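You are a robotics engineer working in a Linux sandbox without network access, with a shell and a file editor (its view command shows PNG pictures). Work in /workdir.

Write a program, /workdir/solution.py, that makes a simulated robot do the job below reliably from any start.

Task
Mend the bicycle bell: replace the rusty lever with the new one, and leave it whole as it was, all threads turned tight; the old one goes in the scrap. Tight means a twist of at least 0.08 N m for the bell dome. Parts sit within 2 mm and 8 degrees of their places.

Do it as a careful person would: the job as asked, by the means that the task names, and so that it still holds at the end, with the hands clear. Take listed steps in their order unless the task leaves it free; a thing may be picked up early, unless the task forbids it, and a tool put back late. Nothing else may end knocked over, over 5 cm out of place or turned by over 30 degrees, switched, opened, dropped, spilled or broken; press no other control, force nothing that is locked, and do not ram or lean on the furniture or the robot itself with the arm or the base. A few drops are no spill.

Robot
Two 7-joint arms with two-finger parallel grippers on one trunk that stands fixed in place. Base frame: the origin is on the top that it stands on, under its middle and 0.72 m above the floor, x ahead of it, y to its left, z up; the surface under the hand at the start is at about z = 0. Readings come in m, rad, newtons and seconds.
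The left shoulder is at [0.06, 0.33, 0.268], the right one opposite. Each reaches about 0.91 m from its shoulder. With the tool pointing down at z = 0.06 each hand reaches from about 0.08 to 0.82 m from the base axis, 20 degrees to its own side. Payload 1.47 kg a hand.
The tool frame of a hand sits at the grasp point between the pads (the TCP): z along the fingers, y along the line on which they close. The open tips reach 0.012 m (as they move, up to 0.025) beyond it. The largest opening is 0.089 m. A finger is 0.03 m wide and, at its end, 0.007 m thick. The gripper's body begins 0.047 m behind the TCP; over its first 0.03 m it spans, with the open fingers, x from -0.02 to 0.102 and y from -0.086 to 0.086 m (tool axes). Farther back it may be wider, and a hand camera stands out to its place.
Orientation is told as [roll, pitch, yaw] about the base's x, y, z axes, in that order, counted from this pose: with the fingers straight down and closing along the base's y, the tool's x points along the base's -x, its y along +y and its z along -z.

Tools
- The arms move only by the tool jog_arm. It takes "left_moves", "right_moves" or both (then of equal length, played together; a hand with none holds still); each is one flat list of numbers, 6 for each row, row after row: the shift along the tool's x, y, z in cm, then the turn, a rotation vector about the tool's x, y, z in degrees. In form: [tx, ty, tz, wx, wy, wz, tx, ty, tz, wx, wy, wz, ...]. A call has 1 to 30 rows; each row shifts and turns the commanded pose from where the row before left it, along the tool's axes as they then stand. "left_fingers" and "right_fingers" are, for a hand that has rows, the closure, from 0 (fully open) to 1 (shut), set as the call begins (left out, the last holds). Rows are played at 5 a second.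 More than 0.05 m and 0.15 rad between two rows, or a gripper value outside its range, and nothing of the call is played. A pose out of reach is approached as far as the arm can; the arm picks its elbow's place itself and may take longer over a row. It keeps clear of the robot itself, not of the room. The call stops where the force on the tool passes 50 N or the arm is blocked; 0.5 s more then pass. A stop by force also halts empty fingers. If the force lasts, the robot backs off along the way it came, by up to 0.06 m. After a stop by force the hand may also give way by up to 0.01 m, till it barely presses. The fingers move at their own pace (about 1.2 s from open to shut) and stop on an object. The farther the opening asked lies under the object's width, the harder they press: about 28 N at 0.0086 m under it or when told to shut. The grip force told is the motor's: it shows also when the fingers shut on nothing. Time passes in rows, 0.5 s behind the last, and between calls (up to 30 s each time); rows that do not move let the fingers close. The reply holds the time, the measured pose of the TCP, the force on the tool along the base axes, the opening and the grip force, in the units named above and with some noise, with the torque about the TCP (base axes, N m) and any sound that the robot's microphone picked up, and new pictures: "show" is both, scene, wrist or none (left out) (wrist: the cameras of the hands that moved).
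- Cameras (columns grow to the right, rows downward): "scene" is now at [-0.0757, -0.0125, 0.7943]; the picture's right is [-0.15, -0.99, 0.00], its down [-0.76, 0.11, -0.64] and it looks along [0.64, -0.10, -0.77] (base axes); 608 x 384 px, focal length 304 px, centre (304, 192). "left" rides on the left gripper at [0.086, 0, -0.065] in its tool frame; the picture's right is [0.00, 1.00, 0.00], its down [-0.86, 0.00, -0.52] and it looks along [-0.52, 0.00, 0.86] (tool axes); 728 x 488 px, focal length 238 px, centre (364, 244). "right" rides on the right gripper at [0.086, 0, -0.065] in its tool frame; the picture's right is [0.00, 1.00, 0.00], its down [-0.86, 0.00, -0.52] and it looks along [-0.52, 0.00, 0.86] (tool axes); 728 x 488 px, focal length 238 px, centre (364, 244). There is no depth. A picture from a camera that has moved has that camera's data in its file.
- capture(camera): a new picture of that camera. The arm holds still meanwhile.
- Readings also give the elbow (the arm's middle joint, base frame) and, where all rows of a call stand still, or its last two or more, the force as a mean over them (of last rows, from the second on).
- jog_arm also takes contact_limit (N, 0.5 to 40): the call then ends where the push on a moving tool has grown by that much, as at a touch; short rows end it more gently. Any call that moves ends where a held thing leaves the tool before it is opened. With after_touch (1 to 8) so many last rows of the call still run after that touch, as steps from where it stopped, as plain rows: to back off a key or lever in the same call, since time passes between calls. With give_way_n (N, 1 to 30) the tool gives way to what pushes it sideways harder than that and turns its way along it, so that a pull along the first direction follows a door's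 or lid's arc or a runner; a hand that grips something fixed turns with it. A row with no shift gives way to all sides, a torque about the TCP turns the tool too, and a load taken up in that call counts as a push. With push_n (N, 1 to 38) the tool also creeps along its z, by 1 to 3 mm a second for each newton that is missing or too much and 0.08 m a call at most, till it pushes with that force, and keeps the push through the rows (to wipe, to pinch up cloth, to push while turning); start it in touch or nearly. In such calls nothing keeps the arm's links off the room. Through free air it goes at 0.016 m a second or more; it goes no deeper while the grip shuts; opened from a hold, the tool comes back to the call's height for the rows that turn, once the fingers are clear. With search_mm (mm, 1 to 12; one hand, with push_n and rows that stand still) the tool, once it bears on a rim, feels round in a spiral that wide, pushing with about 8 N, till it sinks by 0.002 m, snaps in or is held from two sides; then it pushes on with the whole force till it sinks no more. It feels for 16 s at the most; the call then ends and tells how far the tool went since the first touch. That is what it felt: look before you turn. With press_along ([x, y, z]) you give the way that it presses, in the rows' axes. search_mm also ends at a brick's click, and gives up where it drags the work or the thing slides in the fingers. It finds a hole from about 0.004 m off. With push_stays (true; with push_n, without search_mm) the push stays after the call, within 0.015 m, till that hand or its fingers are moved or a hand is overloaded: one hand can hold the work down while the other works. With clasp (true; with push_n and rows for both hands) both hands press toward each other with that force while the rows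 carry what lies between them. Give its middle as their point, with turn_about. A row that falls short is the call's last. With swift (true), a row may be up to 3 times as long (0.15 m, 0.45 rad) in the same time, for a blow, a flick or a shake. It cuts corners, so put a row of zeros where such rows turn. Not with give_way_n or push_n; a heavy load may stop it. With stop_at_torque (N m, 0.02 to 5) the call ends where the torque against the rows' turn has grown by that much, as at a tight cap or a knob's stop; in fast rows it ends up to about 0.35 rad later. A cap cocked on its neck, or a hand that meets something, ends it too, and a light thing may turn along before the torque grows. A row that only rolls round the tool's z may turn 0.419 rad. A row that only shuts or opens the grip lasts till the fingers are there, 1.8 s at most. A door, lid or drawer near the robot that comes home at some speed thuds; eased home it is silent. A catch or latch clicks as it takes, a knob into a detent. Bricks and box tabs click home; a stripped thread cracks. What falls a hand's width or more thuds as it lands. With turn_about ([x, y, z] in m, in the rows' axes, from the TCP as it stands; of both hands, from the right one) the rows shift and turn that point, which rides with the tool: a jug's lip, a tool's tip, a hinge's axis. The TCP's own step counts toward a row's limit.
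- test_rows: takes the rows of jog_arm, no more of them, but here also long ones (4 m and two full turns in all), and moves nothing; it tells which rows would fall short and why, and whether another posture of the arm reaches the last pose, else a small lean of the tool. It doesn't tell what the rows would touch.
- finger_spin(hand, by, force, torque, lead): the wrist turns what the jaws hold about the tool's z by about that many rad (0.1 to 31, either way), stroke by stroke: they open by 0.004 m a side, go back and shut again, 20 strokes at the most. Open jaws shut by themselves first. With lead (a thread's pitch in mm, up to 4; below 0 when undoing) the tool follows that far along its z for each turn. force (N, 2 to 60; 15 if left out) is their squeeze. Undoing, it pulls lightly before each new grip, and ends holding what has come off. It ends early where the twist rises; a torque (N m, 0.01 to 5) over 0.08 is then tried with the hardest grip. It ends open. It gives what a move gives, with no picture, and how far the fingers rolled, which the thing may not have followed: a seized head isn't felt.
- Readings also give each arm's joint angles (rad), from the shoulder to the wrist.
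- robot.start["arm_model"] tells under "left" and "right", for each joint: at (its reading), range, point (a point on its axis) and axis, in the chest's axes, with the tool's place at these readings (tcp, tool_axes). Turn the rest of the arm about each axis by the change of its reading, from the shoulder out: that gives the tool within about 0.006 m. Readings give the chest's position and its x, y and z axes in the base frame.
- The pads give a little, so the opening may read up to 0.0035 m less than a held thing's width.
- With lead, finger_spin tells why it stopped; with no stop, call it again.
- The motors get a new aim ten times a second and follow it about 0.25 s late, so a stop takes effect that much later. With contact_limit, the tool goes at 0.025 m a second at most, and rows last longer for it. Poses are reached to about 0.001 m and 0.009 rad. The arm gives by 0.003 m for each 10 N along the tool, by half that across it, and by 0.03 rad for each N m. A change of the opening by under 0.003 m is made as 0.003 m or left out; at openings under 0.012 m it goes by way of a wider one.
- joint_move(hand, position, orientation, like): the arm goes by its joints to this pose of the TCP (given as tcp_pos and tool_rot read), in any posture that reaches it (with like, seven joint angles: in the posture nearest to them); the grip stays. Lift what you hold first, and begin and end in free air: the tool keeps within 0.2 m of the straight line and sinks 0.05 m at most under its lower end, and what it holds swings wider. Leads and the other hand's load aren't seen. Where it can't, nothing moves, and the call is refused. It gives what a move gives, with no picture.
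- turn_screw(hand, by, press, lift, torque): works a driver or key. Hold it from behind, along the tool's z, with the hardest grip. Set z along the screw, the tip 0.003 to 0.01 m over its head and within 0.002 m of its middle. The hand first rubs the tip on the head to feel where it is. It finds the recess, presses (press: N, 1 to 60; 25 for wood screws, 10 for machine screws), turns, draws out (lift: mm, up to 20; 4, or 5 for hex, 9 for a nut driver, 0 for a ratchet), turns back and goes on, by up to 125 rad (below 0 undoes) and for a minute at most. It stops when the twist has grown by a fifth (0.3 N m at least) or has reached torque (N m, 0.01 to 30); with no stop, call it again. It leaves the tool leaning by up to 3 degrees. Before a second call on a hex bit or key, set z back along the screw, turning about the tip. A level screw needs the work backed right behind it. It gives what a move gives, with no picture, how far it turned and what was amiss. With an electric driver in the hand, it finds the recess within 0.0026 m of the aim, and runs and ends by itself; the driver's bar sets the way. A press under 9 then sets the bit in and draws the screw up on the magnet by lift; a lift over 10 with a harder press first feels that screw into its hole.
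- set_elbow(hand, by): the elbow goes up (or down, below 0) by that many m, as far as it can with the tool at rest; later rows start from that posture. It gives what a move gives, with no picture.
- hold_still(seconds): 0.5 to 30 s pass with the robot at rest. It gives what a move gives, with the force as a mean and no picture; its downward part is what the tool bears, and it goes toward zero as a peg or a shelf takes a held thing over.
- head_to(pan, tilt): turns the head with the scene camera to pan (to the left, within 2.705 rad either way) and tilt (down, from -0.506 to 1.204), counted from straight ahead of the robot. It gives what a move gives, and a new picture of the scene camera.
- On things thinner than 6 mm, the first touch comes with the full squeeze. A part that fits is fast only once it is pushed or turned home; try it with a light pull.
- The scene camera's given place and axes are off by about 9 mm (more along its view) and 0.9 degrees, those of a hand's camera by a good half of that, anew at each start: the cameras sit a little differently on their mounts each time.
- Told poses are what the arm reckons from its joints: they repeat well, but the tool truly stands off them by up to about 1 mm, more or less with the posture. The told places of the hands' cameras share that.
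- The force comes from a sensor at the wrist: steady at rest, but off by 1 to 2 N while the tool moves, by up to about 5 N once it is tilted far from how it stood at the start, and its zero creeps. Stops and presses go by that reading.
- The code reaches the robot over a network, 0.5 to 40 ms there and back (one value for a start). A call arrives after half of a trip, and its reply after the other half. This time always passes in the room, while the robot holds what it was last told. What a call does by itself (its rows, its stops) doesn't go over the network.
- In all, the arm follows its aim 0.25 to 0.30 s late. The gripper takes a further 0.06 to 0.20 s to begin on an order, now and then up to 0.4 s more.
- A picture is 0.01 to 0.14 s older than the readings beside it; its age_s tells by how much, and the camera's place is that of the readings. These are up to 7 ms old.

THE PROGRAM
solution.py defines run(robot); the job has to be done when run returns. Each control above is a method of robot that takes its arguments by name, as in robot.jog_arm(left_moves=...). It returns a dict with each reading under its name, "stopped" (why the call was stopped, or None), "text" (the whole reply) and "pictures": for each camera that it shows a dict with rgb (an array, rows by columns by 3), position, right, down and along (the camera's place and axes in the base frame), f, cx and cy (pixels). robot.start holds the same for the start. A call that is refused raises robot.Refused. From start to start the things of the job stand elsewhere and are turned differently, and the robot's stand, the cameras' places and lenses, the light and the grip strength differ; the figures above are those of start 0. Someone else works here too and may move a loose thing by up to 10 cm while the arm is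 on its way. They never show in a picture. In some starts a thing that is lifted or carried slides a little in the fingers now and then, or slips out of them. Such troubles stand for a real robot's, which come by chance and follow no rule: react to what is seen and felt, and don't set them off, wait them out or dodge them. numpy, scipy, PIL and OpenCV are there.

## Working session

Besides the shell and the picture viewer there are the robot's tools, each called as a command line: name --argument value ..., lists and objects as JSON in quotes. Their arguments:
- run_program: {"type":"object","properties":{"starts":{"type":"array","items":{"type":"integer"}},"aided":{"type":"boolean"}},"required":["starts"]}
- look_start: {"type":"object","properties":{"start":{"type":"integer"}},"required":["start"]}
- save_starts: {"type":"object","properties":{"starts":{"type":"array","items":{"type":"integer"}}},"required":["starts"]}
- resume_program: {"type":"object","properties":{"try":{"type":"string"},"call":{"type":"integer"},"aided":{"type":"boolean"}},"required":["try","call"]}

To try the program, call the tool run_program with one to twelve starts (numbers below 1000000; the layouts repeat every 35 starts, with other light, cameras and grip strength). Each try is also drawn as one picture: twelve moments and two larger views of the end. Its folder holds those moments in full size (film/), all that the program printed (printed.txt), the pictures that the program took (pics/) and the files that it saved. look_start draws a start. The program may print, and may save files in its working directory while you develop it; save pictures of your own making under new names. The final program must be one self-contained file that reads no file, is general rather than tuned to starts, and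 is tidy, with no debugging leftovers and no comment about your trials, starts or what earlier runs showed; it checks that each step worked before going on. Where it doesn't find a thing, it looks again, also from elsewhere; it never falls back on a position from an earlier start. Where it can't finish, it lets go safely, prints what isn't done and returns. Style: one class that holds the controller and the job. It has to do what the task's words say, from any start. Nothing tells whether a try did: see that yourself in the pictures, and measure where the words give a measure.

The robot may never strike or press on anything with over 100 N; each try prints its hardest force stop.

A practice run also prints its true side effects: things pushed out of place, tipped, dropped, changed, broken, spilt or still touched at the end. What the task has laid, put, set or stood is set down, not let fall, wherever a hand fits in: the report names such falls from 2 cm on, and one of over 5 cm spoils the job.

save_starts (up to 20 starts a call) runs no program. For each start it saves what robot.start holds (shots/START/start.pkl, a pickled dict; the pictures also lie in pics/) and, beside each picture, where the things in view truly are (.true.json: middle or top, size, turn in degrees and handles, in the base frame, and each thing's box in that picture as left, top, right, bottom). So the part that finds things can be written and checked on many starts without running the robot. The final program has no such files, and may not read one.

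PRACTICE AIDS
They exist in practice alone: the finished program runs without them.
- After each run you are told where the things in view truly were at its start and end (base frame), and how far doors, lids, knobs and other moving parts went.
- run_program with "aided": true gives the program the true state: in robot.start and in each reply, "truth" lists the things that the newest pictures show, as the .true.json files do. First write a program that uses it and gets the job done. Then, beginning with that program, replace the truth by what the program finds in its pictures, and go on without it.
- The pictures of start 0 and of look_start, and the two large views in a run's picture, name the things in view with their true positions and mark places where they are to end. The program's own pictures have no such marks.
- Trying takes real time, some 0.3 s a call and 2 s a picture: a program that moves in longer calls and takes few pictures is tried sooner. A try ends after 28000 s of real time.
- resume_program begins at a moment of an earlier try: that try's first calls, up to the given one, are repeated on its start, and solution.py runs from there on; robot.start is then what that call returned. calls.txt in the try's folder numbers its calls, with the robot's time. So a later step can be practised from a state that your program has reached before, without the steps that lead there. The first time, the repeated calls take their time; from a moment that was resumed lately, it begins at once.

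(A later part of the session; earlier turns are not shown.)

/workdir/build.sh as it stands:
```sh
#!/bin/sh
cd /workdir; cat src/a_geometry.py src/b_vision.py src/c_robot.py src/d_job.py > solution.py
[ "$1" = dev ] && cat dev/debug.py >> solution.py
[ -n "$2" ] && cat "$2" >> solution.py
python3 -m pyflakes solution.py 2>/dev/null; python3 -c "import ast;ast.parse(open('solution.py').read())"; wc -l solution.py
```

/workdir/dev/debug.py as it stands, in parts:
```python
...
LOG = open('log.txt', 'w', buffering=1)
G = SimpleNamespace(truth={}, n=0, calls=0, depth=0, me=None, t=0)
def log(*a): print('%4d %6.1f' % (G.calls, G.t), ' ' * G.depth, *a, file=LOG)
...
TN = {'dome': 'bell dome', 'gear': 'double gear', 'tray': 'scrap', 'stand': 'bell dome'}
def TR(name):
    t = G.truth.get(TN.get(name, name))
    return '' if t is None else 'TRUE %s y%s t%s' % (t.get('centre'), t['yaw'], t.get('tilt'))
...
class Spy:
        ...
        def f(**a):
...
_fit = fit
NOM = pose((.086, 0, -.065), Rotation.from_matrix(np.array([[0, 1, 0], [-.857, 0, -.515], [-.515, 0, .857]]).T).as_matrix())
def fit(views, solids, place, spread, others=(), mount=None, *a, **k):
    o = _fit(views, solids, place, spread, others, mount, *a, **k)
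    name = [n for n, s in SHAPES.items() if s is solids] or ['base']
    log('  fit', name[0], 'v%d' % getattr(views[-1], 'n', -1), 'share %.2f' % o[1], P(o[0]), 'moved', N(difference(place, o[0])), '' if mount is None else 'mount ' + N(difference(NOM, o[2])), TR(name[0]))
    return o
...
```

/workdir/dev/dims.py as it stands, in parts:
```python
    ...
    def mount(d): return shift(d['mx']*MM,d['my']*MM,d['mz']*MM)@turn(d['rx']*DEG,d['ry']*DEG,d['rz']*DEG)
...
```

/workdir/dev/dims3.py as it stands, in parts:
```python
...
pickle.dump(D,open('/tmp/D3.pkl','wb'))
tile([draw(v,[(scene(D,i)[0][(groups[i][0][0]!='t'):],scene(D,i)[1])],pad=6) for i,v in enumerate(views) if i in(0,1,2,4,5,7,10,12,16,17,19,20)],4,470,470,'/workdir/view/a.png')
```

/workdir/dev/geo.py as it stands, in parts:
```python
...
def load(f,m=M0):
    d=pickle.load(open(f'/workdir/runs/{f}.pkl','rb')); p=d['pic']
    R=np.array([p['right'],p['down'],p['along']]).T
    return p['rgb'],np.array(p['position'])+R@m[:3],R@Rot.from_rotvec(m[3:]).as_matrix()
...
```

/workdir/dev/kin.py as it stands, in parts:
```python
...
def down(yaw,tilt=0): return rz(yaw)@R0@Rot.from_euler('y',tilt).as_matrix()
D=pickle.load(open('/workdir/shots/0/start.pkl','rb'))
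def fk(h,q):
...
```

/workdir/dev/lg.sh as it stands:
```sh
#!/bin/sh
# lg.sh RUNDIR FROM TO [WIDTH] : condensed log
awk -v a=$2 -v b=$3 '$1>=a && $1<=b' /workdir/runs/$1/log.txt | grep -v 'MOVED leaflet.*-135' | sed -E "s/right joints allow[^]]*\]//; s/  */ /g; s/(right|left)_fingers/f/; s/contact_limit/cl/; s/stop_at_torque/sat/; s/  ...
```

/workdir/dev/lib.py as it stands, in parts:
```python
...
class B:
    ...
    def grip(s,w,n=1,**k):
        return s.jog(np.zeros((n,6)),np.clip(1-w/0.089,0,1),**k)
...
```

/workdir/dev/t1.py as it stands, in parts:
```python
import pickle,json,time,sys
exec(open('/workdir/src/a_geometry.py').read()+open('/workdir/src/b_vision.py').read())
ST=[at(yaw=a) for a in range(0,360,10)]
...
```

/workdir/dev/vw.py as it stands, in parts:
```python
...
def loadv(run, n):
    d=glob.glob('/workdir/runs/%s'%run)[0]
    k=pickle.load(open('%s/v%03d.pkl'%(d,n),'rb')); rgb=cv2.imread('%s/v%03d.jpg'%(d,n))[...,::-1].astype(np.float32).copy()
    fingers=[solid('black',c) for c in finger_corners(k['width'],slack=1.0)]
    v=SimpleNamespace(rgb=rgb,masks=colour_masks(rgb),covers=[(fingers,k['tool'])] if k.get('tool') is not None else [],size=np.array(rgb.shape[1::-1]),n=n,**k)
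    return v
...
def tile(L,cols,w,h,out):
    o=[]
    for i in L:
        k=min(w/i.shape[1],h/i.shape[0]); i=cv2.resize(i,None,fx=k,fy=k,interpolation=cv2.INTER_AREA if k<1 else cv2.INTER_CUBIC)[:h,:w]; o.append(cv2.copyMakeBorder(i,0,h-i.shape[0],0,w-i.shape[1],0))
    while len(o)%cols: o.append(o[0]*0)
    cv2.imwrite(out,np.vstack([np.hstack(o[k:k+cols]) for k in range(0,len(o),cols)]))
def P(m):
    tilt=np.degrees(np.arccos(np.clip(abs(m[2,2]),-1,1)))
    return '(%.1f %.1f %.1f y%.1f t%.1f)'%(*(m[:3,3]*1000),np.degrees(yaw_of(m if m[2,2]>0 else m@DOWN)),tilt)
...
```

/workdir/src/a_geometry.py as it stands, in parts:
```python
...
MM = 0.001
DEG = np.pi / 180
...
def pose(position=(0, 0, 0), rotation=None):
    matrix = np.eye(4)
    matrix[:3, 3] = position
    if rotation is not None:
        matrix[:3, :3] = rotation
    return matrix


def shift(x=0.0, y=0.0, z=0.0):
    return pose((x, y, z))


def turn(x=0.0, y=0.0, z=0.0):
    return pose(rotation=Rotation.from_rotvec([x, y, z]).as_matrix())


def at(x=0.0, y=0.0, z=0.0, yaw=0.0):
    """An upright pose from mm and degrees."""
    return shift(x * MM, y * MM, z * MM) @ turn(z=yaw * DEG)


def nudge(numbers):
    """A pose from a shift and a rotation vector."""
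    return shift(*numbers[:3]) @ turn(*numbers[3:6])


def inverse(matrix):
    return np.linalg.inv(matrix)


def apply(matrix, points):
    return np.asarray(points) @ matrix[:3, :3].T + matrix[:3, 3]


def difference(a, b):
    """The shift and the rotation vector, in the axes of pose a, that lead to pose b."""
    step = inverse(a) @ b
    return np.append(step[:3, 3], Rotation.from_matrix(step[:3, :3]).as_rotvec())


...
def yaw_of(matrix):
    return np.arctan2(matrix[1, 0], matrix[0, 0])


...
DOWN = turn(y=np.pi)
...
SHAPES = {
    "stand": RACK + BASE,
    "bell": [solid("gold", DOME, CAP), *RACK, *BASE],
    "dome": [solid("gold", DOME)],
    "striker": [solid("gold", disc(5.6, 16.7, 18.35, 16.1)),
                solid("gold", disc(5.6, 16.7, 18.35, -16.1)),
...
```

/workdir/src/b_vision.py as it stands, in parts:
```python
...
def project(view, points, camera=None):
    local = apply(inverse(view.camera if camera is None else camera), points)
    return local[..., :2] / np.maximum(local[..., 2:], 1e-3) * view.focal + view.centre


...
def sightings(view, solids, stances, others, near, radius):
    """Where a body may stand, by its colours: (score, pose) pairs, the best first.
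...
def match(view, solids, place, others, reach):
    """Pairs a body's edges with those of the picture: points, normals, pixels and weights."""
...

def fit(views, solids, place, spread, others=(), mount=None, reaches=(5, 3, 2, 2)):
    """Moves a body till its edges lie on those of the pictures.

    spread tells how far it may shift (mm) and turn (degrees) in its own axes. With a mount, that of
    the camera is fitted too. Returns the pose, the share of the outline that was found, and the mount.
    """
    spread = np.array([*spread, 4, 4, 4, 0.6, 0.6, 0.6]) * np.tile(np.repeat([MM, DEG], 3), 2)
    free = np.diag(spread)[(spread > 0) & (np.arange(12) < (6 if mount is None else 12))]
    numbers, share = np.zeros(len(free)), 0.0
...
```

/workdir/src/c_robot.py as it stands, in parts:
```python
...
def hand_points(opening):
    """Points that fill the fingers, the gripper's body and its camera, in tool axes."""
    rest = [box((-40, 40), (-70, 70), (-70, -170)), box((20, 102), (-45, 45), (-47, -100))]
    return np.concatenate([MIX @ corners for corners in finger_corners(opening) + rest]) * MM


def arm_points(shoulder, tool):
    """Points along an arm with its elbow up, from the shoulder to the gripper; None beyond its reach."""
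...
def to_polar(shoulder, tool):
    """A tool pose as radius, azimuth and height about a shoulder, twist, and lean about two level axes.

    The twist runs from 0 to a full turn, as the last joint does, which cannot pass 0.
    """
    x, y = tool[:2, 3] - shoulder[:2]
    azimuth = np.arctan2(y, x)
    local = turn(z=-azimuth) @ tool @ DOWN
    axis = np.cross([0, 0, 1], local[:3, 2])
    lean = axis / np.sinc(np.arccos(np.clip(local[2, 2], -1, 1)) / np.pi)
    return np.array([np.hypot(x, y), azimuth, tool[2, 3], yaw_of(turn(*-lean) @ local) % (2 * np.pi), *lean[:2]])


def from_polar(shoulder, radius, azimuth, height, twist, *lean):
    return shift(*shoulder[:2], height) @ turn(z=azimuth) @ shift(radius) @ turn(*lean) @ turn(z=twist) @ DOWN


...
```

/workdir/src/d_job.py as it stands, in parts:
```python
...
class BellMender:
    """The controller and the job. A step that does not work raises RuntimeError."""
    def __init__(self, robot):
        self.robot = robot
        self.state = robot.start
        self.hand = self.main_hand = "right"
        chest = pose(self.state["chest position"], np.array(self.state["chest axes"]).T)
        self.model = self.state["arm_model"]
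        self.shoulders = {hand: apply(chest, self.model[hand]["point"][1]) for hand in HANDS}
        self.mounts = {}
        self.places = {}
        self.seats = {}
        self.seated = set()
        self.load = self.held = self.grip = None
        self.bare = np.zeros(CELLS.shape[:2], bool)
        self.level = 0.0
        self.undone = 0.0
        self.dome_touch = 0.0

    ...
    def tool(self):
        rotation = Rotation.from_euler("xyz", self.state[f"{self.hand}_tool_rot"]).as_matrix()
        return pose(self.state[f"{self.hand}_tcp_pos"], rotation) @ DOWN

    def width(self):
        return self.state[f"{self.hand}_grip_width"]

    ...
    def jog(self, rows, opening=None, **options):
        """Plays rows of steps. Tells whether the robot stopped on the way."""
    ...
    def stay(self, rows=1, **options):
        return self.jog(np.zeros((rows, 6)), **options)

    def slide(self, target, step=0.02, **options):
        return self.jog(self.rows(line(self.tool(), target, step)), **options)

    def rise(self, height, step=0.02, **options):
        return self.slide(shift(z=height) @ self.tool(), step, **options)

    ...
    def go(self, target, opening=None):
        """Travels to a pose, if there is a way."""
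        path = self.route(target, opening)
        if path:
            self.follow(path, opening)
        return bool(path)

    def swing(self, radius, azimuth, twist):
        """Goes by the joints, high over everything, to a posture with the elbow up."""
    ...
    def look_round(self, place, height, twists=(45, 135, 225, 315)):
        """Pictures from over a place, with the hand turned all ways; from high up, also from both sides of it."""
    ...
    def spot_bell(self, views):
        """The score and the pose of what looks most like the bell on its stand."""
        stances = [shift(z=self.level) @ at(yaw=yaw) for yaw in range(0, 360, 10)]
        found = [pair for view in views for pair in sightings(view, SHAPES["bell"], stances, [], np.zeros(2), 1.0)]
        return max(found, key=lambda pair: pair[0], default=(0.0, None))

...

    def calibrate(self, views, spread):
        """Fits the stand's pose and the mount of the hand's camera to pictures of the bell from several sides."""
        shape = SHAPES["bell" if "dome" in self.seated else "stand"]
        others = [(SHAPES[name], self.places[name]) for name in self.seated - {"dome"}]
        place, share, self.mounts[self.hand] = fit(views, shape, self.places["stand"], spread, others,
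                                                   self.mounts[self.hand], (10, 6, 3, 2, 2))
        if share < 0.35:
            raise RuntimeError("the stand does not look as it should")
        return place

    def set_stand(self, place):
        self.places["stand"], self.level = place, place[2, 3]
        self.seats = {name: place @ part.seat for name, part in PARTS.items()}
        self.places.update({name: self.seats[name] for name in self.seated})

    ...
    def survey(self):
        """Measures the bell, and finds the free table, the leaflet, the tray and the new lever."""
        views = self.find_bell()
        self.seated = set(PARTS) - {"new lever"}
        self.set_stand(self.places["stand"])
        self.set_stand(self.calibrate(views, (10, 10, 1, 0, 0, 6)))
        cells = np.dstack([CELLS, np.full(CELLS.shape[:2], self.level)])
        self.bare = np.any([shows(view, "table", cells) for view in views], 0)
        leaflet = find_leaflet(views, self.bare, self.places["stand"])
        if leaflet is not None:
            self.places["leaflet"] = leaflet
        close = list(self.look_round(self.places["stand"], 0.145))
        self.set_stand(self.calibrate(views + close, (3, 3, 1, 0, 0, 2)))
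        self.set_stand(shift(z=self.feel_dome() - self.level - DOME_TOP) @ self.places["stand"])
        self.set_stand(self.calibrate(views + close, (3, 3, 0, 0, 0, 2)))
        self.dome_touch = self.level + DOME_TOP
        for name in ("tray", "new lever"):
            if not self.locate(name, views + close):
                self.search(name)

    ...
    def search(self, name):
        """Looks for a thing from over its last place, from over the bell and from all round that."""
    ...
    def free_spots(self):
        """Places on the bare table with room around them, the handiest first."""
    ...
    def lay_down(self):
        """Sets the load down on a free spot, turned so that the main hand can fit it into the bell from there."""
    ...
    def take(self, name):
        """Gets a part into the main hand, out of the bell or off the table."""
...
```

```bash
cd /workdir; sh dev/lg.sh 021_start9 140 220 200 | grep -v "look\|fit\|MEASURE\|-> meas" | head -70
```

```text
 140 205.4 LOCATE tray
 140 205.4 -> locate True
 141 208.2 . r 11 {cl: 4} (286.4 -533.8 41.5 y99.3 t0.1) F [0.2 -0.1 0.4] Tz 0.02 w6.9 TRUE [0.283, -0.556, 0.02] y-151.0 t6
 142 210.6 . r 11 {cl: 2} (286.3 -533.9 35.3 y99.3 t0.1) F [-0.1 0.2 0.7] Tz 0.02 w6.9 STOP 9  TRUE [0.283, -0.556, 0.014] y-151.0 t6
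 143 211.3 . r 1 (286.2 -533.9 37.0 y99.3 t0.1) F [-0.2 0. -0.2] Tz 0.01 w6.9 TRUE [0.283, -0.555, 0.016] y-151.0 t6
 143 211.3 LET_GO
 144 211.3 MOVED rusty lever [0.283, -0.555, 0.016] -151.0 6 -> [0.283, -0.556, 0.011] -152.0 0
 144 212.5 . r 1 {f: 0.8} (286.2 -533.9 36.9 y99.3 t0.1) F [-0.2 -0.2 -0.1] Tz 0.01 w18.2 
 145 213.4 . r 2 (286.0 -533.6 47.4 y99.3 t0.0) F [0.1 -0.2 -0.1] Tz 0.01 w18.2 
 146 214.5 . r 3 (286.0 -533.7 98.2 y99.3 t0.0) F [-0.3 0. 0.] Tz 0.01 w18.2 
 147 214.5 INSTALL new lever
 147 214.5 TAKE new lever
 147 214.5 PICK new lever
 147 214.5 -> pick False
 147 214.5 FETCH new lever
 147 214.5 PICK new lever
 149 218.1 . r 15 {f: 0.8} (167.4 -292.6 90.5 y72.9 t30.4) F [0. -0.3 -0.1] Tz 0.01 w18.2 
 150 219.3 . r set_e 0 {by: 0.3} (167.0 -292.3 90.6 y72.9 t30.0) F [-0.2 -0.9 -0.3] Tz -0.01 w18.2 
 151 219.3 LOCATE new lever
 151 219.3 -> locate True
 152 220.3 . r 2 (169.3 -292.6 61.5 y72.9 t30.4) F [-0.2 -0.7 -0.1] Tz 0.01 w18.2 
 152 220.3 CLOSE_ON new lever
 153 222.0 . r 6 {cl: 4, f: 0.8} (168.3 -291.3 32.4 y73.2 t29.6) F [0. -0.3 -0.3] Tz 0.01 w18.2 
 154 223.3 . r 1 {f: 1.0} (168.2 -291.3 32.3 y73.2 t29.6) F [-0.1 -0.3 -0.3] Tz 0.01 w6.9 
 155 224.7 . r 4 (168.5 -291.0 92.8 y73.2 t29.3) F [1.4 0.6 -0.9] Tz 0.06 w7.3 TRUE [0.157, -0.31, 0.062] y-176.0 t12
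 155 224.7 -> pick True
 155 224.7 LAY_DOWN
 157 227.8 . r 13 (166.0 -42.1 90.3 y118.3 t29.9) F [0.2 -0.4 -0.2] Tz 0.02 w7.3 TRUE [0.171, -0.064, 0.06] y-131.0 t11
 158 227.8 held vs grip [0.8 -0.6 -0.2 0.2 0.2 0.1]
 159 228.9 . r 2 (165.4 -45.0 62.1 y117.5 t29.8) F [0.4 -0.5 -0.4] Tz 0.01 w7.3 TRUE [0.17, -0.067, 0.032] y-132.0 t12
 160 230.7 . r 5 {cl: 4} (166.0 -43.0 41.5 y117.5 t29.7) F [-0.3 -0.5 -0.4] Tz 0.05 w7.3 STOP 5  TRUE [0.17, -0.065, 0.012] y-132.0 t8
 161 231.8 . r 3 (165.6 -44.1 102.4 y117.5 t29.7) F [0.3 -0.1 -0.1] Tz 0.01 w7.3 TRUE [0.17, -0.066, 0.073] y-132.0 t8
 161 231.8 LAY_DOWN
 163 233.6 . r 6 (246.2 -3.3 91.8 y117.5 t29.8) F [-0.1 -0.5 -0.1] Tz 0.04 w7.3 TRUE [0.25, -0.026, 0.063] y-132.0 t8
 164 233.6 held vs grip [0.2 0.2 -0.2 0.2 0.3 -0.5]
 165 234.7 . r 2 (245.0 -3.6 62.1 y118.0 t29.8) F [-0.1 -0.5 0.] Tz 0.04 w7.3 TRUE [0.249, -0.026, 0.033] y-132.0 t8
 166 236.5 . r 5 {cl: 4} (245.6 -3.4 39.8 y118.6 t29.3) F [-0.1 -0.4 -0.3] Tz 0.04 w7.3 STOP 5  TRUE [0.25, -0.026, 0.011] y-132.0 t8
 167 237.6 . r 3 (245.3 -4.1 100.3 y118.6 t29.3) F [-0.1 -0.3 -0.7] Tz 0.03 w7.3 TRUE [0.25, -0.026, 0.072] y-132.0 t7
 167 237.6 LAY_DOWN
 169 241.6 . r 16 (368.4 -87.5 370.3 y150.7 t19.2) F [-0.3 -0.5 -0.3] Tz 0.03 w6.9 TRUE [0.366, -0.107, 0.337] y-105.0 t38
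 170 245.2 . r 15 (475.1 -465.1 370.6 y-134.0 t20.8) F [0.4 0. 0.3] Tz 0.03 w6.9 TRUE [0.479, -0.454, 0.334] y-21.0 t34
 171 247.9 . r 15 (421.2 -598.9 202.8 y-106.7 t29.7) F [0.2 0.2 0.4] Tz 0.02 w0.0 heard: thud STOP 12 : the held thing left the tool; the commanded pose is now the measured one TRUE [0.399, -0.565, 0.
 171 247.9 RAISE lay_down the new lever slipped out of the fingers
 171 247.9 RAISE lay_down the new lever slipped out of the fingers
 171 247.9 RAISE lay_down the new lever slipped out of the fingers
 171 247.9 RAISE fetch the new lever slipped out of the fingers
 171 247.9 RAISE take the new lever slipped out of the fingers
 171 247.9 RAISE install the new lever slipped out of the fingers
 171 247.9 CRASH Traceback (most recent call last):
 171 247.9 END real 256 s cpu 12
```

```bash
cd /workdir
python3 - <<'E'
import re
p='/workdir/src/b_vision.py'; s=open(p).read()
old=s[s.index('def fit(views'):]
new='''def fit(views, solids, place, spread, others=(), reaches=(5, 3, 2, 2), axes=None, mount=None, guesses=None):
    """Moves a body till its edges lie on those of the pictures.

    spread tells how far it may shift (mm) and turn (degrees) in the given axes, else in its own. With a
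    mount, that of the camera is fitted too. guesses tell where each picture by itself shows the body.
    Returns the pose, the share of the outline that was found, and the mount.
    """
    spread = np.array([*spread, 4, 4, 4, 0.6, 0.6, 0.6]) * np.tile(np.repeat([MM, DEG], 3), 2)
    free = np.diag(spread)[(spread > 0) & (np.arange(12) < (6 if mount is None else 12))]
    numbers, share = np.zeros(len(free)), 0.0
    axes = place if axes is None else axes
    local = inverse(axes) @ place

    def poses(values):
        change = values @ free
        return axes @ nudge(change[:6]) @ local, None if mount is None else mount @ nudge(change[6:])

    def misses(values, matches):
        body, seat = poses(values)
        return np.concatenate([
            ((project(view, apply(body, points), None if mount is None else view.carrier @ seat) - pixels) * normals).sum(1)
            for view, (points, normals, pixels, _) in zip(views, matches)])

    for reach in reaches:
        bodies, guesses = guesses or [poses(numbers)[0]] * len(views), None
        matches = [match(view, solids, body, others, reach) for view, body in zip(views, bodies)]
        trust = np.concatenate([pairs[3] for pairs in matches])
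        if len(trust) < 10:
            return place, 0.0, mount
        for _ in range(4):
            miss = misses(numbers, matches)
            slopes = np.stack([(misses(numbers + 0.01 * unit, matches) - miss) / 0.01 for unit in np.eye(len(free))], 1)
            weighted = slopes.T * trust / (1 + (miss / (0.3 * reach)) ** 2)
            numbers = numbers - np.linalg.solve(weighted @ slopes + np.eye(len(free)), weighted @ miss + numbers)
        share = np.mean((trust > 0.15) & (np.abs(misses(numbers, matches)) < 1.0))
        if mount is not None:
            for view in views:
                view.camera = view.carrier @ poses(numbers)[1]
    return poses(numbers)[0], share, poses(numbers)[1]
'''
open(p,'w').write(s.replace(old,new))
E
cat > /tmp/a.py <<'E'
exec(open('/workdir/dev/vw.py').read())
import time
for run in sorted(glob.glob('/workdir/runs/02[01]_*')):
    run=os.path.basename(run)
    V=[loadv(run,n) for n in range(4)]
    t=time.time()
    stances=[at(yaw=y) for y in range(0,360,10)]
    S=[max(sightings(v,SHAPES['bell'],stances,[],np.zeros(2),1.0),key=lambda p:p[0]) for v in V]
    F=[fit([v],SHAPES['bell'],s[1],(10,10,5,1,1,6),reaches=(6,3,2)) for v,s in zip(V,S)]
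    place=max(S,key=lambda p:p[0])[1]
    o=fit(V,SHAPES['bell'],place,(10,10,1,0,0,6),reaches=(10,6,3,2,2),mount=V[0].mount,guesses=[f[0] for f in F])
    tr=V[0].truth.get('bell dome',{}).get('centre')
    print(run,' '.join('%.2f/%.2f'%(s[0],f[1]) for s,f in zip(S,F)),'%.2f'%o[1],P(o[0]),tr,'%.1fs'%(time.time()-t))
E
python3 /tmp/a.py
```

```text
020_start14 0.58/0.69 0.73/0.95 0.73/0.96 0.74/0.93 0.95 (280.3 -299.8 0.2 y-90.1 t0.0) [0.28, -0.3, 0.084] 1.6s
020_start2 0.66/0.92 0.67/0.89 0.56/0.90 0.67/0.93 0.91 (508.8 268.7 0.1 y45.1 t0.0) [0.509, 0.269, 0.084] 1.8s
020_start26 0.76/0.93 0.62/0.66 0.77/0.92 0.72/0.92 0.93 (449.9 -70.3 0.5 y-0.2 t0.0) [0.45, -0.07, 0.084] 1.8s
020_start27 0.67/0.97 0.69/0.92 0.68/0.91 0.70/0.95 0.93 (438.4 127.4 0.1 y45.0 t0.0) [0.438, 0.127, 0.084] 2.0s
020_start28 0.67/0.95 0.55/0.66 0.74/0.91 0.67/0.93 0.93 (550.1 -71.0 -0.0 y-0.0 t0.0) [0.55, -0.07, 0.084] 1.8s
020_start4 0.58/0.69 0.74/0.95 0.76/0.95 0.72/0.92 0.94 (279.3 -300.1 0.1 y-90.0 t0.0) [0.28, -0.3, 0.084] 1.8s
020_start5 0.68/0.93 0.58/0.67 0.75/0.92 0.66/0.92 0.93 (550.3 -70.3 0.3 y0.1 t0.0) [0.55, -0.07, 0.084] 1.9s
020_start9 0.57/0.67 0.71/0.95 0.70/0.93 0.70/0.90 0.93 (280.2 -299.8 -0.0 y-89.8 t0.0) [0.28, -0.3, 0.084] 1.8s
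021_start1 0.55/0.66 0.74/0.94 0.76/0.94 0.68/0.91 0.94 (279.8 -300.0 -0.0 y-90.0 t0.0) [0.28, -0.3, 0.084] 1.7s
021_start2 0.65/0.91 0.65/0.89 0.57/0.92 0.66/0.93 0.91 (508.7 268.6 0.1 y45.2 t0.0) [0.509, 0.269, 0.084] 1.8s
021_start27 0.66/0.96 0.69/0.91 0.70/0.91 0.70/0.93 0.93 (438.5 127.4 0.1 y45.0 t0.0) [0.438, 0.127, 0.084] 2.1s
021_start5 0.68/0.93 0.57/0.66 0.75/0.92 0.66/0.92 0.92 (550.3 -70.6 0.2 y0.0 t0.0) [0.55, -0.07, 0.084] 1.8s
021_start7 0.68/0.93 0.54/0.65 0.72/0.90 0.64/0.93 0.92 (550.4 -70.4 0.1 y-0.0 t0.0) [0.55, -0.07, 0.084] 1.8s
021_start9 0.57/0.69 0.69/0.95 0.70/0.95 0.70/0.91 0.94 (280.0 -299.9 -0.1 y-89.8 t0.0) [0.28, -0.3, 0.084] 2.0s
```

```bash
cd /workdir; python3 - <<'E'
p='/workdir/src/d_job.py'; s=open(p).read()
old=s[s.index('    def calibrate(self'):s.index('    def set_stand')]
new='''    def calibrate(self, views, spread, guesses=None):
        """Fits the stand's pose and the mount of the hand's camera to pictures of the bell from several sides."""
        shape = SHAPES["bell" if "dome" in self.seated else "stand"]
        others = [(SHAPES[name], self.places[name]) for name in self.seated - {"dome"}]
        if guesses:
            guesses = [fit([view], shape, guess, (10, 10, 5, 1, 1, 6), others, (10, 6, 3, 2))[0]
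                       for view, guess in zip(views, guesses)]
        place, share, mount = fit(views, shape, self.places["stand"], spread, others, (10, 6, 3, 2, 2),
                                  mount=self.mounts[self.hand], guesses=guesses)
        if share < 0.65:
            raise RuntimeError("the stand does not look as it should")
        self.mounts[self.hand] = mount
        return place

'''
s=s.replace(old,new)
s=s.replace('''        self.set_stand(self.calibrate(views, (10, 10, 1, 0, 0, 6)))
''','''        guesses = [self.spot_bell([view]) for view in views]
        guesses = [place if score > 0.4 else self.places["stand"] for score, place in guesses]
        self.set_stand(self.calibrate(views, (10, 10, 1, 0, 0, 6), guesses))
''')
open(p,'w').write(s)
p='/workdir/dev/debug.py'; s=open(p).read()
s=s.replace('''def fit(views, solids, place, spread, others=(), mount=None, *a, **k):
    o = _fit(views, solids, place, spread, others, mount, *a, **k)
''','''def fit(views, solids, place, spread, *a, **k):
    o = _fit(views, solids, place, spread, *a, **k); mount = k.get('mount')
    if len(views) == 1 and any(solids is SHAPES[n] for n in ('bell', 'stand')) or G.quiet: return o
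''').replace("me=None, t=0)","me=None, t=0, quiet=False)")
open(p,'w').write(s)
E
cat > dev/x_drop.py <<'E'

def mend(self):
    self.survey()
    rng = np.random.default_rng(int(abs(self.places['new lever'][0, 3]) * 1e7) % 100000)
    stand = self.places['stand']
    over = rng.choice(['striker', 'gear', 'rusty lever', 'dome'], p=[.3, .3, .3, .1])
    for name in ('dome', 'striker', 'gear', 'rusty lever', 'new lever'):
        try: self.take(name)
        except RuntimeError as e:
            log('skip', name, e); self.load = None; self.stay(opening=.06); self.rise(.05); continue
        here = self.tool()
        spot = self.free_spots()[int(rng.integers(0, 30))]
        part = here @ self.held
        goal = pose(np.r_[spot[:2, 3] - part[:2, 3], self.level + rng.uniform(.06, .11) - part[2, 3]]) @ here
        if name == over:
            a = rng.uniform(0, 6.28); r = rng.uniform(.005, .045)
            goal = shift(r * np.cos(a), r * np.sin(a)) @ here
        goal = goal @ turn(y=rng.uniform(-20, 20) * DEG * (name != 'dome'))
        if name == over: self.slide(goal)
        elif not self.go(goal): self.lay_down(); continue
        at_ = self.tool() @ self.held
        self.load = None
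        a = rng.uniform(0, 6.28)
        self.jog([np.r_[.01 * np.cos(a), .01 * np.sin(a), 0, 0, 0, 0]] * 3, opening=self.grip.opening + .01)
        self.stay(3)
        views = list(self.look_round(at_, .16 if name != over else .19))
        log('DROP', name, 'over' if name == over else '', P(at_), 'views', [v.n for v in views], TR(name))
        print(name, 'over' if name == over else '', 'from z %.0f' % (at_[2, 3] * 1000), 'went %.0f' % (1000 * np.linalg.norm(at_[:2, 3] - G.truth[TN.get(name, name)]['centre'][:2])), TR(name))
        t = G.truth[TN.get(name, name)]
        self.places[name] = shift(*t['centre'][:2], max(t['centre'][2] - .01, 0))
        if t['centre'][2] > .05: break
BellMender.mend = mend
E
./build.sh dev dev/x_drop.py
```

```text
1333 solution.py
```

run_program --starts '[7,3,10,4,12,6]' --aided true

```text
start 7: the program ran to its end; ended at 164 s after 110 calls; force stops 0; side effects: none; picture: runs/022_start7/film.png
truly, at the start (base frame, m): new lever middle [0.587, -0.165, 0.007], turned 2.0 degrees; bell dome middle [0.55, -0.07, 0.084], turned 0.0 degrees; rusty lever middle [0.544, -0.098, 0.073], turned 0.0 degrees; bikebell scrap top [0.81, -0.06, 0.004], turned 0.0 degrees; leaflet middle [0.644, 0.253, 0.133], turned 8.0 degrees
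truly, at the end (base frame, m): new lever middle [0.587, -0.165, 0.007], turned 2.0 degrees; double gear middle [0.565, -0.073, 0.072], turned 0.0 degrees; striker middle [0.45, 0.009, 0.014], turned 150.0 degrees; bell dome middle [0.552, 0.02, 0.013], turned 8.0 degrees; rusty lever middle [0.544, -0.098, 0.073], turned 0.0 degrees; bikebell scrap top [0.81, -0.06, 0.004], turned 0.0 degrees; scrap middle [0.81, -0.06, 0.012], turned 0.0 degrees; leaflet middle [0.644, 0.253, 0.133], turned 8.0 degrees; leaflet middle [0.45, 0.551, 0.133], turned 180.0 degrees
dome  from z 67 went 38 TRUE [0.552, 0.02, 0.013] y8.0 t0
CRASH RuntimeError('the striker slipped out of the fingers')

start 3: the program ran to its end; ended at 193 s after 137 calls; force stops 0; side effects: none; picture: runs/022_start3/film.png
truly, at the start (base frame, m): new lever middle [0.344, -0.133, 0.007], turned -54.0 degrees; bell dome middle [0.28, -0.3, 0.084], turned -90.0 degrees; rusty lever middle [0.252, -0.294, 0.073], turned -90.0 degrees; bikebell scrap top [0.29, -0.56, 0.004], turned -90.0 degrees; leaflet middle [0.573, -0.303, 0.133], turned -82.0 degrees; scrap middle [0.29, -0.56, 0.012], turned -90.0 degrees
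truly, at the end (base frame, m): 
dome  from z 98 went 40 TRUE [0.425, -0.341, 0.015] y-158.0 t170
CRASH KeyError('striker')

start 10: the program ran to its end; ended at 222 s after 149 calls; force stops 0; side effects: none; picture: runs/022_start10/film.png
truly, at the start (base frame, m): new lever middle [0.522, 0.028, 0.007], turned -62.0 degrees; bell dome middle [0.55, -0.07, 0.084], turned 0.0 degrees; rusty lever middle [0.544, -0.098, 0.073], turned 0.0 degrees; bikebell scrap top [0.81, -0.06, 0.004], turned 0.0 degrees; leaflet middle [0.638, 0.235, 0.133], turned -7.0 degrees
truly, at the end (base frame, m): new lever middle [0.522, 0.028, 0.007], turned -62.0 degrees; striker middle [0.563, -0.12, 0.009], turned 170.0 degrees; bell dome middle [0.49, -0.177, 0.013], turned 5.0 degrees; rusty lever middle [0.544, -0.098, 0.073], turned 0.0 degrees; bikebell scrap top [0.81, -0.06, 0.004], turned 0.0 degrees; scrap middle [0.81, -0.06, 0.012], turned 0.0 degrees; leaflet middle [0.638, 0.235, 0.133], turned -7.0 degrees; leaflet middle [0.45, 0.551, 0.133], turned 180.0 degrees
dome  from z 69 went 12 TRUE [0.49, -0.177, 0.013] y5.0 t0
striker  from z 74 went 83 TRUE [0.563, -0.12, 0.009] y170.0 t180
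gear over from z 101 went 3 TRUE [0.579, -0.054, 0.107] y1.0 t19

start 4: the program ran to its end; ended at 331 s after 234 calls; force stops 0; side effects: none; picture: runs/022_start4/film.png
truly, at the start (base frame, m): new lever middle [0.282, -0.171, 0.007], turned -70.0 degrees; bell dome middle [0.28, -0.3, 0.084], turned -90.0 degrees; rusty lever middle [0.252, -0.294, 0.073], turned -90.0 degrees; bikebell scrap top [0.29, -0.56, 0.004], turned -90.0 degrees; leaflet middle [0.515, -0.215, 0.133], turned -92.0 degrees; scrap middle [0.29, -0.56, 0.012], turned -90.0 degrees
truly, at the end (base frame, m): new lever middle [0.153, -0.05, 0.005], turned -107.0 degrees; double gear middle [0.264, -0.141, 0.006], turned -69.0 degrees; bell dome middle [0.382, -0.069, 0.013], turned -89.0 degrees; rusty lever middle [0.248, -0.065, 0.011], turned 115.0 degrees; bikebell scrap top [0.29, -0.56, 0.004], turned -90.0 degrees; leaflet middle [0.515, -0.215, 0.133], turned -92.0 degrees
dome  from z 94 went 31 TRUE [0.382, -0.069, 0.013] y-89.0 t0
striker over from z 100 went 127 TRUE [0.391, -0.192, 0.009] y-3.0 t180
gear  from z 106 went 77 TRUE [0.264, -0.141, 0.006] y-69.0 t180
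rusty lever  from z 80 went 39 TRUE [0.248, -0.065, 0.011] y115.0 t90
new lever  from z 64 went 19 TRUE [0.153, -0.05, 0.005] y-107.0 t90

start 12: the program ran to its end; ended at 182 s after 125 calls; force stops 0; side effects: none; picture: runs/022_start12/film.png
truly, at the start (base frame, m): new lever middle [0.379, 0.0, 0.007], turned 48.0 degrees; bell dome middle [0.55, -0.07, 0.084], turned 0.0 degrees; rusty lever middle [0.544, -0.098, 0.073], turned 0.0 degrees; bikebell scrap top [0.81, -0.06, 0.004], turned 0.0 degrees; leaflet middle [0.64, 0.242, 0.133], turned -4.0 degrees
truly, at the end (base frame, m): 
dome  from z 100 went 11 TRUE [0.551, 0.024, 0.013] y14.0 t180
CRASH KeyError('striker')

start 6: the program ran to its end; ended at 288 s after 195 calls; force stops 0; side effects: none; picture: runs/022_start6/film.png
truly, at the start (base frame, m): new lever middle [0.632, 0.147, 0.007], turned -18.0 degrees; bell dome middle [0.509, 0.269, 0.084], turned 45.0 degrees; rusty lever middle [0.525, 0.245, 0.073], turned 45.0 degrees; bikebell scrap top [0.686, 0.46, 0.004], turned 45.0 degrees; leaflet middle [0.368, 0.444, 0.133], turned 55.0 degrees; scrap middle [0.686, 0.46, 0.012], turned 45.0 degrees
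truly, at the end (base frame, m): new lever middle [0.632, 0.147, 0.007], turned -18.0 degrees; double gear middle [0.427, 0.14, 0.007], turned 103.0 degrees; striker middle [0.6, 0.158, 0.005], turned 43.0 degrees; bell dome middle [0.566, 0.432, 0.013], turned 69.0 degrees; rusty lever middle [0.626, 0.249, 0.005], turned 127.0 degrees; bikebell scrap top [0.686, 0.46, 0.004], turned 45.0 degrees; leaflet middle [-0.001, 0.637, 0.133], turned -135.0 degrees; leaflet middle [0.368, 0.444, 0.133], turned 55.0 degrees
dome over from z 111 went 158 TRUE [0.566, 0.432, 0.013] y69.0 t0
striker  from z 92 went 147 TRUE [0.6, 0.158, 0.005] y43.0 t84
gear  from z 108 went 7 TRUE [0.427, 0.14, 0.007] y103.0 t43
rusty lever  from z 66 went 28 TRUE [0.626, 0.249, 0.005] y127.0 t90
```

```bash
cd /workdir; sh dev/lg.sh 022_start7 104 112 250 | grep -v "File\|\^\|self\." | head -12; grep -h DROP runs/022_*/log.txt | cut -c12-170; sh dev/lg.sh 022_start10 130 140 200 | head; cat > /tmp/a.py <<'E'
exec(open('/workdir/dev/vw.py').read())
import re
TN = {'dome': 'bell dome', 'gear': 'double gear'}
L=[]
for f in sorted(glob.glob('/workdir/runs/022_*/log.txt')):
    run=f.split('/')[-2]
    for l in open(f):
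        m=re.search(r'DROP (.*?) +(over)? *\(.*views (\[.*?\]) TRUE (\[.*?\]) y(\S+) t(\d+)',l)
        if not m or (m[6]=='0'): continue
        c=np.array(eval(m[4]))
        for n in eval(m[3])[:4:2]:
            v=loadv(run,n); p=project(v,c).astype(int); r=int(0.04*238/np.linalg.norm(c-v.camera[:3,3]))
            im=cv2.copyMakeBorder(v.rgb[...,::-1].astype('uint8'),200,200,200,200,0); p=np.clip(p,-100,[800,560])+200
            im=cv2.resize(im[p[1]-r:p[1]+r,p[0]-r:p[0]+r],(200,200),interpolation=cv2.INTER_CUBIC)
            cv2.putText(im,'%s %s t%s'%(run[9:],m[1][:7],m[6]),(2,14),0,.45,(0,0,255),1); L.append(im)
tile(L,8,200,200,'/workdir/view/a.png')
E
python3 /tmp/a.py
```

```text
 104 156.7 . r 15 {f: 0.76} (544.1 -70.5 162.6 y179.9 t0.2) F [-0.8 -0.2 -0.1] Tz 0.01 w21.7 
 105 156.7 look v12
 105 156.7 fit striker v12 share 1.00 (549.7 -70.3 65.8 y-0.0 t0.0) moved [-0.6 -0.1 0.0 0.0 0.0 -0.0] TRUE [0.55, -0.07, 0.075] y0.0 t0
 106 157.7 . r 2 (544.5 -70.7 132.3 y179.9 t0.2) F [-0.6 -0.1 0.] Tz 0.0 w21.7 
 106 157.7 CLOSE_ON striker
 107 159.5 . r 6 {cl: 4, f: 0.76} (543.9 -69.6 103.3 y179.9 t0.1) F [-0.7 0.4 0.1] Tz 0.01 w21.7 
 108 160.6 . r 1 {f: 0.99} (544.0 -70.0 103.2 y179.9 t0.1) F [-0.6 -0.4 0.] Tz 0.0 w11.0 
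 109 162.6 . r 7 {cl: 10} (543.9 -69.7 138.4 y179.9 t0.2) F [-0.8 0. -0.1] Tz 0.0 w11.0 TRUE [0.55, -0.07, 0.11] y0.0 t0
 110 163.9 . r 3 (556.4 -37.8 137.5 y179.9 t18.9) F [-0.8 0.1 -0.2] Tz 0.0 w0.0 heard: thud STOP 3 : the held thing left the tool; the commanded pose is now the measured one TRUE [0.45, 0.009, 0.013] y152.0 t101
 110 163.9 CRASH Traceback (most recent call last):
 110 163.9 END real 257 s cpu 11
  DROP dome  (479.9 -170.5 68.8 y-107.7 t0.3) views [8, 9, 10, 11] TRUE [0.49, -0.177, 0.013] y5.0 t0
  DROP striker  (635.4 -159.9 73.6 y-0.0 t7.7) views [13, 14, 15, 16] TRUE [0.563, -0.12, 0.009] y170.0 t180
  DROP gear over (581.8 -54.7 101.3 y168.6 t18.6) views [17, 18, 19, 20] TRUE [0.579, -0.054, 0.107] y1.0 t19
  DROP dome  (559.8 30.7 99.9 y-107.0 t0.3) views [8, 9, 10, 11] TRUE [0.551, 0.024, 0.013] y14.0 t180
  DROP striker  (538.6 -190.2 80.5 y0.6 t3.0) views [13, 14, 15, 16] 
  DROP dome  (389.8 -321.1 97.7 y-15.7 t0.4) views [8, 9, 10, 11] TRUE [0.425, -0.341, 0.015] y-158.0 t170
  DROP striker over (263.5 -303.1 101.4 y-90.0 t3.1) views [13, 14, 15, 16] 
  DROP dome  (359.6 -89.7 94.0 y163.0 t0.4) views [8, 9, 10, 11] TRUE [0.382, -0.069, 0.013] y-89.0 t0
  DROP striker over (316.0 -294.7 100.1 y-90.1 t3.1) views [13, 14, 15, 16] TRUE [0.391, -0.192, 0.009] y-3.0 t180
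  DROP gear  (208.5 -87.0 106.1 y78.5 t12.8) views [17, 18, 19, 20] TRUE [0.264, -0.141, 0.006] y-69.0 t180
  DROP rusty lever  (209.4 -69.8 79.6 y159.6 t1.6) views [22, 23, 24, 25] TRUE [0.248, -0.065, 0.011] y115.0 t90
  DROP new lever  (143.5 -66.8 63.9 y-133.8 t15.0) views [29, 30, 31, 32] TRUE [0.153, -0.05, 0.005] y-107.0 t90
  DROP dome over (518.2 281.3 110.7 y-61.7 t0.0) views [8, 9, 10, 11] TRUE [0.566, 0.432, 0.013] y69.0 t0
  DROP striker  (639.6 299.7 91.8 y57.0 t1.7) views [13, 14, 15, 16] TRUE [0.6, 0.158, 0.005] y43.0 t84
  DROP gear  (433.5 136.8 108.0 y-146.5 t12.6) views [17, 18, 19, 20] TRUE [0.427, 0.14, 0.007] y103.0 t43
  DROP rusty lever  (651.3 237.5 65.9 y-65.4 t5.2) views [22, 23, 24, 25] TRUE [0.626, 0.249, 0.005] y127.0 t90
  DROP dome  (529.8 50.4 67.0 y-107.4 t0.4) views [8, 9, 10, 11] TRUE [0.552, 0.02, 0.013] y8.0 t0
 130 196.8 . r 2 (569.7 -73.4 126.3 y168.6 t0.4) F [0.4 -0.3 0.2] Tz 0.0 w30.1 
 130 196.8 CLOSE_ON gear
 131 198.8 . r 7 {cl: 4, f: 0.66} (568.4 -73.9 95.3 y168.1 t0.2) F [0.3 -0.3 -0.1] Tz 0.01 w30.1 
 132 200.2 . r 1 {f: 0.89} (568.4 -73.9 95.2 y168.1 t0.2) F [0.5 -0.4 0.] Tz 0.0 w19.5 
 133 202.2 . r 7 {cl: 10} (568.1 -74.0 130.8 y168.1 t0.2) F [0.2 -0.1 -0.1] Tz 0.0 w19.5 TRUE [0.565, -0.073, 0.108] y0.0 t0
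 134 203.4 . r 3 (575.7 -53.5 130.0 y168.3 t18.6) F [0.3 -0.6 -0.3] Tz 0.0 w19.5 TRUE [0.579, -0.054, 0.107] y1.0 t19
 135 204.7 . r 3 {f: 0.54} (546.8 -51.9 120.6 y168.3 t18.7) F [0.2 -0.1 -0.4] Tz -0.01 w40.3 
 136 205.9 . r 3 (547.0 -51.7 120.7 y168.3 t18.7) F [0.4 -0.2 -0.3] Tz -0.01 w40.3 
 138 208.6 . r 10 {f: 0.0} (562.3 -53.0 189.9 y126.2 t10.6) F [-0.1 -0.2 0.4] Tz 0.0 w89.0 
 139 211.2 . r 10 {f: 0.0} (582.2 -54.8 189.7 y72.8 t0.2) F [0.2 -0.5 0.3] Tz 0.0 w89.0 
```

View /workdir/view/a.png

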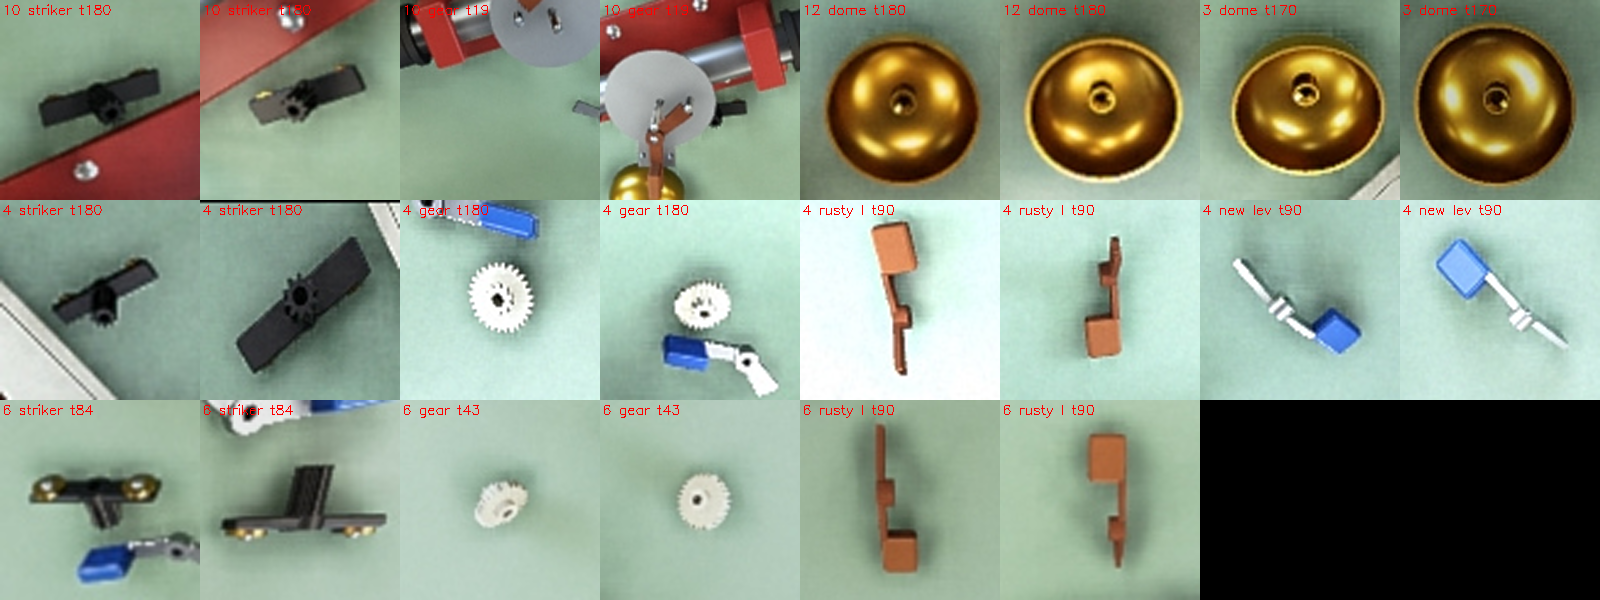

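```bash
cd /workdir
python3 - <<'E'
p='/workdir/src/c_robot.py'; s=open(p).read()
s=s.replace('''    return np.array([np.hypot(x, y), azimuth, tool[2, 3], yaw_of(turn(*-lean) @ local) % (2 * np.pi), *lean[:2]])
''','''    twist = yaw_of(turn(*-lean) @ local) % (2 * np.pi)
    return np.array([np.hypot(x, y), azimuth, tool[2, 3], twist, *apply(turn(z=-twist), lean)[:2]])
''').replace("twist, and lean about two level axes.","twist, roll and pitch.")
s=s.replace("shift(radius) @ turn(*lean) @ turn(z=twist) @ DOWN","shift(radius) @ turn(z=twist) @ turn(*lean) @ DOWN")
open(p,'w').write(s)
import pickle
m=pickle.load(open('/workdir/shots/0/start.pkl','rb'))['arm_model']['right']
for k in m: print(k,m[k])
E
cat > dev/x_lean.py <<'E'

def mend(self):
    self.hand = 'right'; sh = self.shoulders['right']
    self.swing(.40, -35 * DEG, np.pi)
    for r, twist, lean in [(.4,180,-30),(.4,180,-42),(.4,180,-55),(.5,180,45),(.55,180,60),(.45,135,75),(.4,90,60),(.4,90,70),(.4,90,80),(.4,90,90),(.3,90,80),(.5,90,80),(.35,45,80),(.4,90,-42),(.4,270,80),(.4,270,90),(.3,315,75),(.4,270,-42)]:
        target = from_polar(sh, r, -35 * DEG, .13, twist * DEG, 0, lean * DEG)
        try: ok = self.go(target, .02)
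        except RuntimeError as e: ok = False; print('err', e)
        if not ok: print(r, twist, lean, 'no way'); continue
        self.stay(2)
        self.slide(shift(z=-.125) @ target, .005, contact_limit=3)
        T = self.tool(); pts = apply(T, hand_points(self.width()))[:, 2]; arm = arm_points(sh, T)
        print(r, twist, lean, 'z %.0f tip %.1f body %.1f cam %.1f' % (T[2, 3] * 1e3, pts[:432].min() * 1e3, pts[864:1080].min() * 1e3, pts[1080:].min() * 1e3), 'wrist %.0f back %.0f' % (arm[15, 2] * 1e3, arm[23, 2] * 1e3), 'elb %.0f/%.0f' % (self.state['right_elbow'][2] * 1e3, arm[7, 2] * 1e3), np.round(self.state['right_joint angles'], 1), 'dz %.0f' % (difference(target, T)[3:] @ difference(target, T)[3:]) ** .5, str(self.state['stopped'])[:32])
        if lean > 75: self.robot.head_to(pan=-.9, tilt=1.0)
        self.slide(target, .02)
BellMender.mend = mend
E
./build.sh dev dev/x_lean.py
```

```text
at [1.26117, -0.78679, -0.71785, 2.22268, -0.48433, 1.56434, -2.42985]
range [[-3.05433, 3.05433], [-2.02458, 2.05949], [-3.05433, 3.05433], [-0.05236, 3.15905], [-3.05433, 3.05433], [-1.65806, 3.10669], [-3.05433, 3.05433]]
point [[0.06, -0.33, 0.0], [0.06, -0.33, 0.0], [-0.0032, -0.5276, 0.2069], [0.0382, -0.5115, 0.2349], [0.3215, -0.3152, 0.302], [0.3215, -0.3152, 0.302], [0.3792, -0.2655, 0.2052]]
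axis [[0.0, 0.0, 1.0], [-0.9524, 0.3047, 0.0], [-0.2158, -0.6745, 0.7061], [-0.5759, 0.6719, 0.4658], [0.7578, 0.6525, -0.0044], [-0.6525, 0.7578, 0.0002], [0.0014, 0.0015, -1.0]]
slides [False, False, False, False, False, False, False]
tcp [0.3794, -0.2653, 0.0554]
tool_axes [[-1.0, 0.0008, -0.0014], [0.0008, 1.0, 0.0015], [0.0014, 0.0015, -1.0]]
1318 solution.py
```

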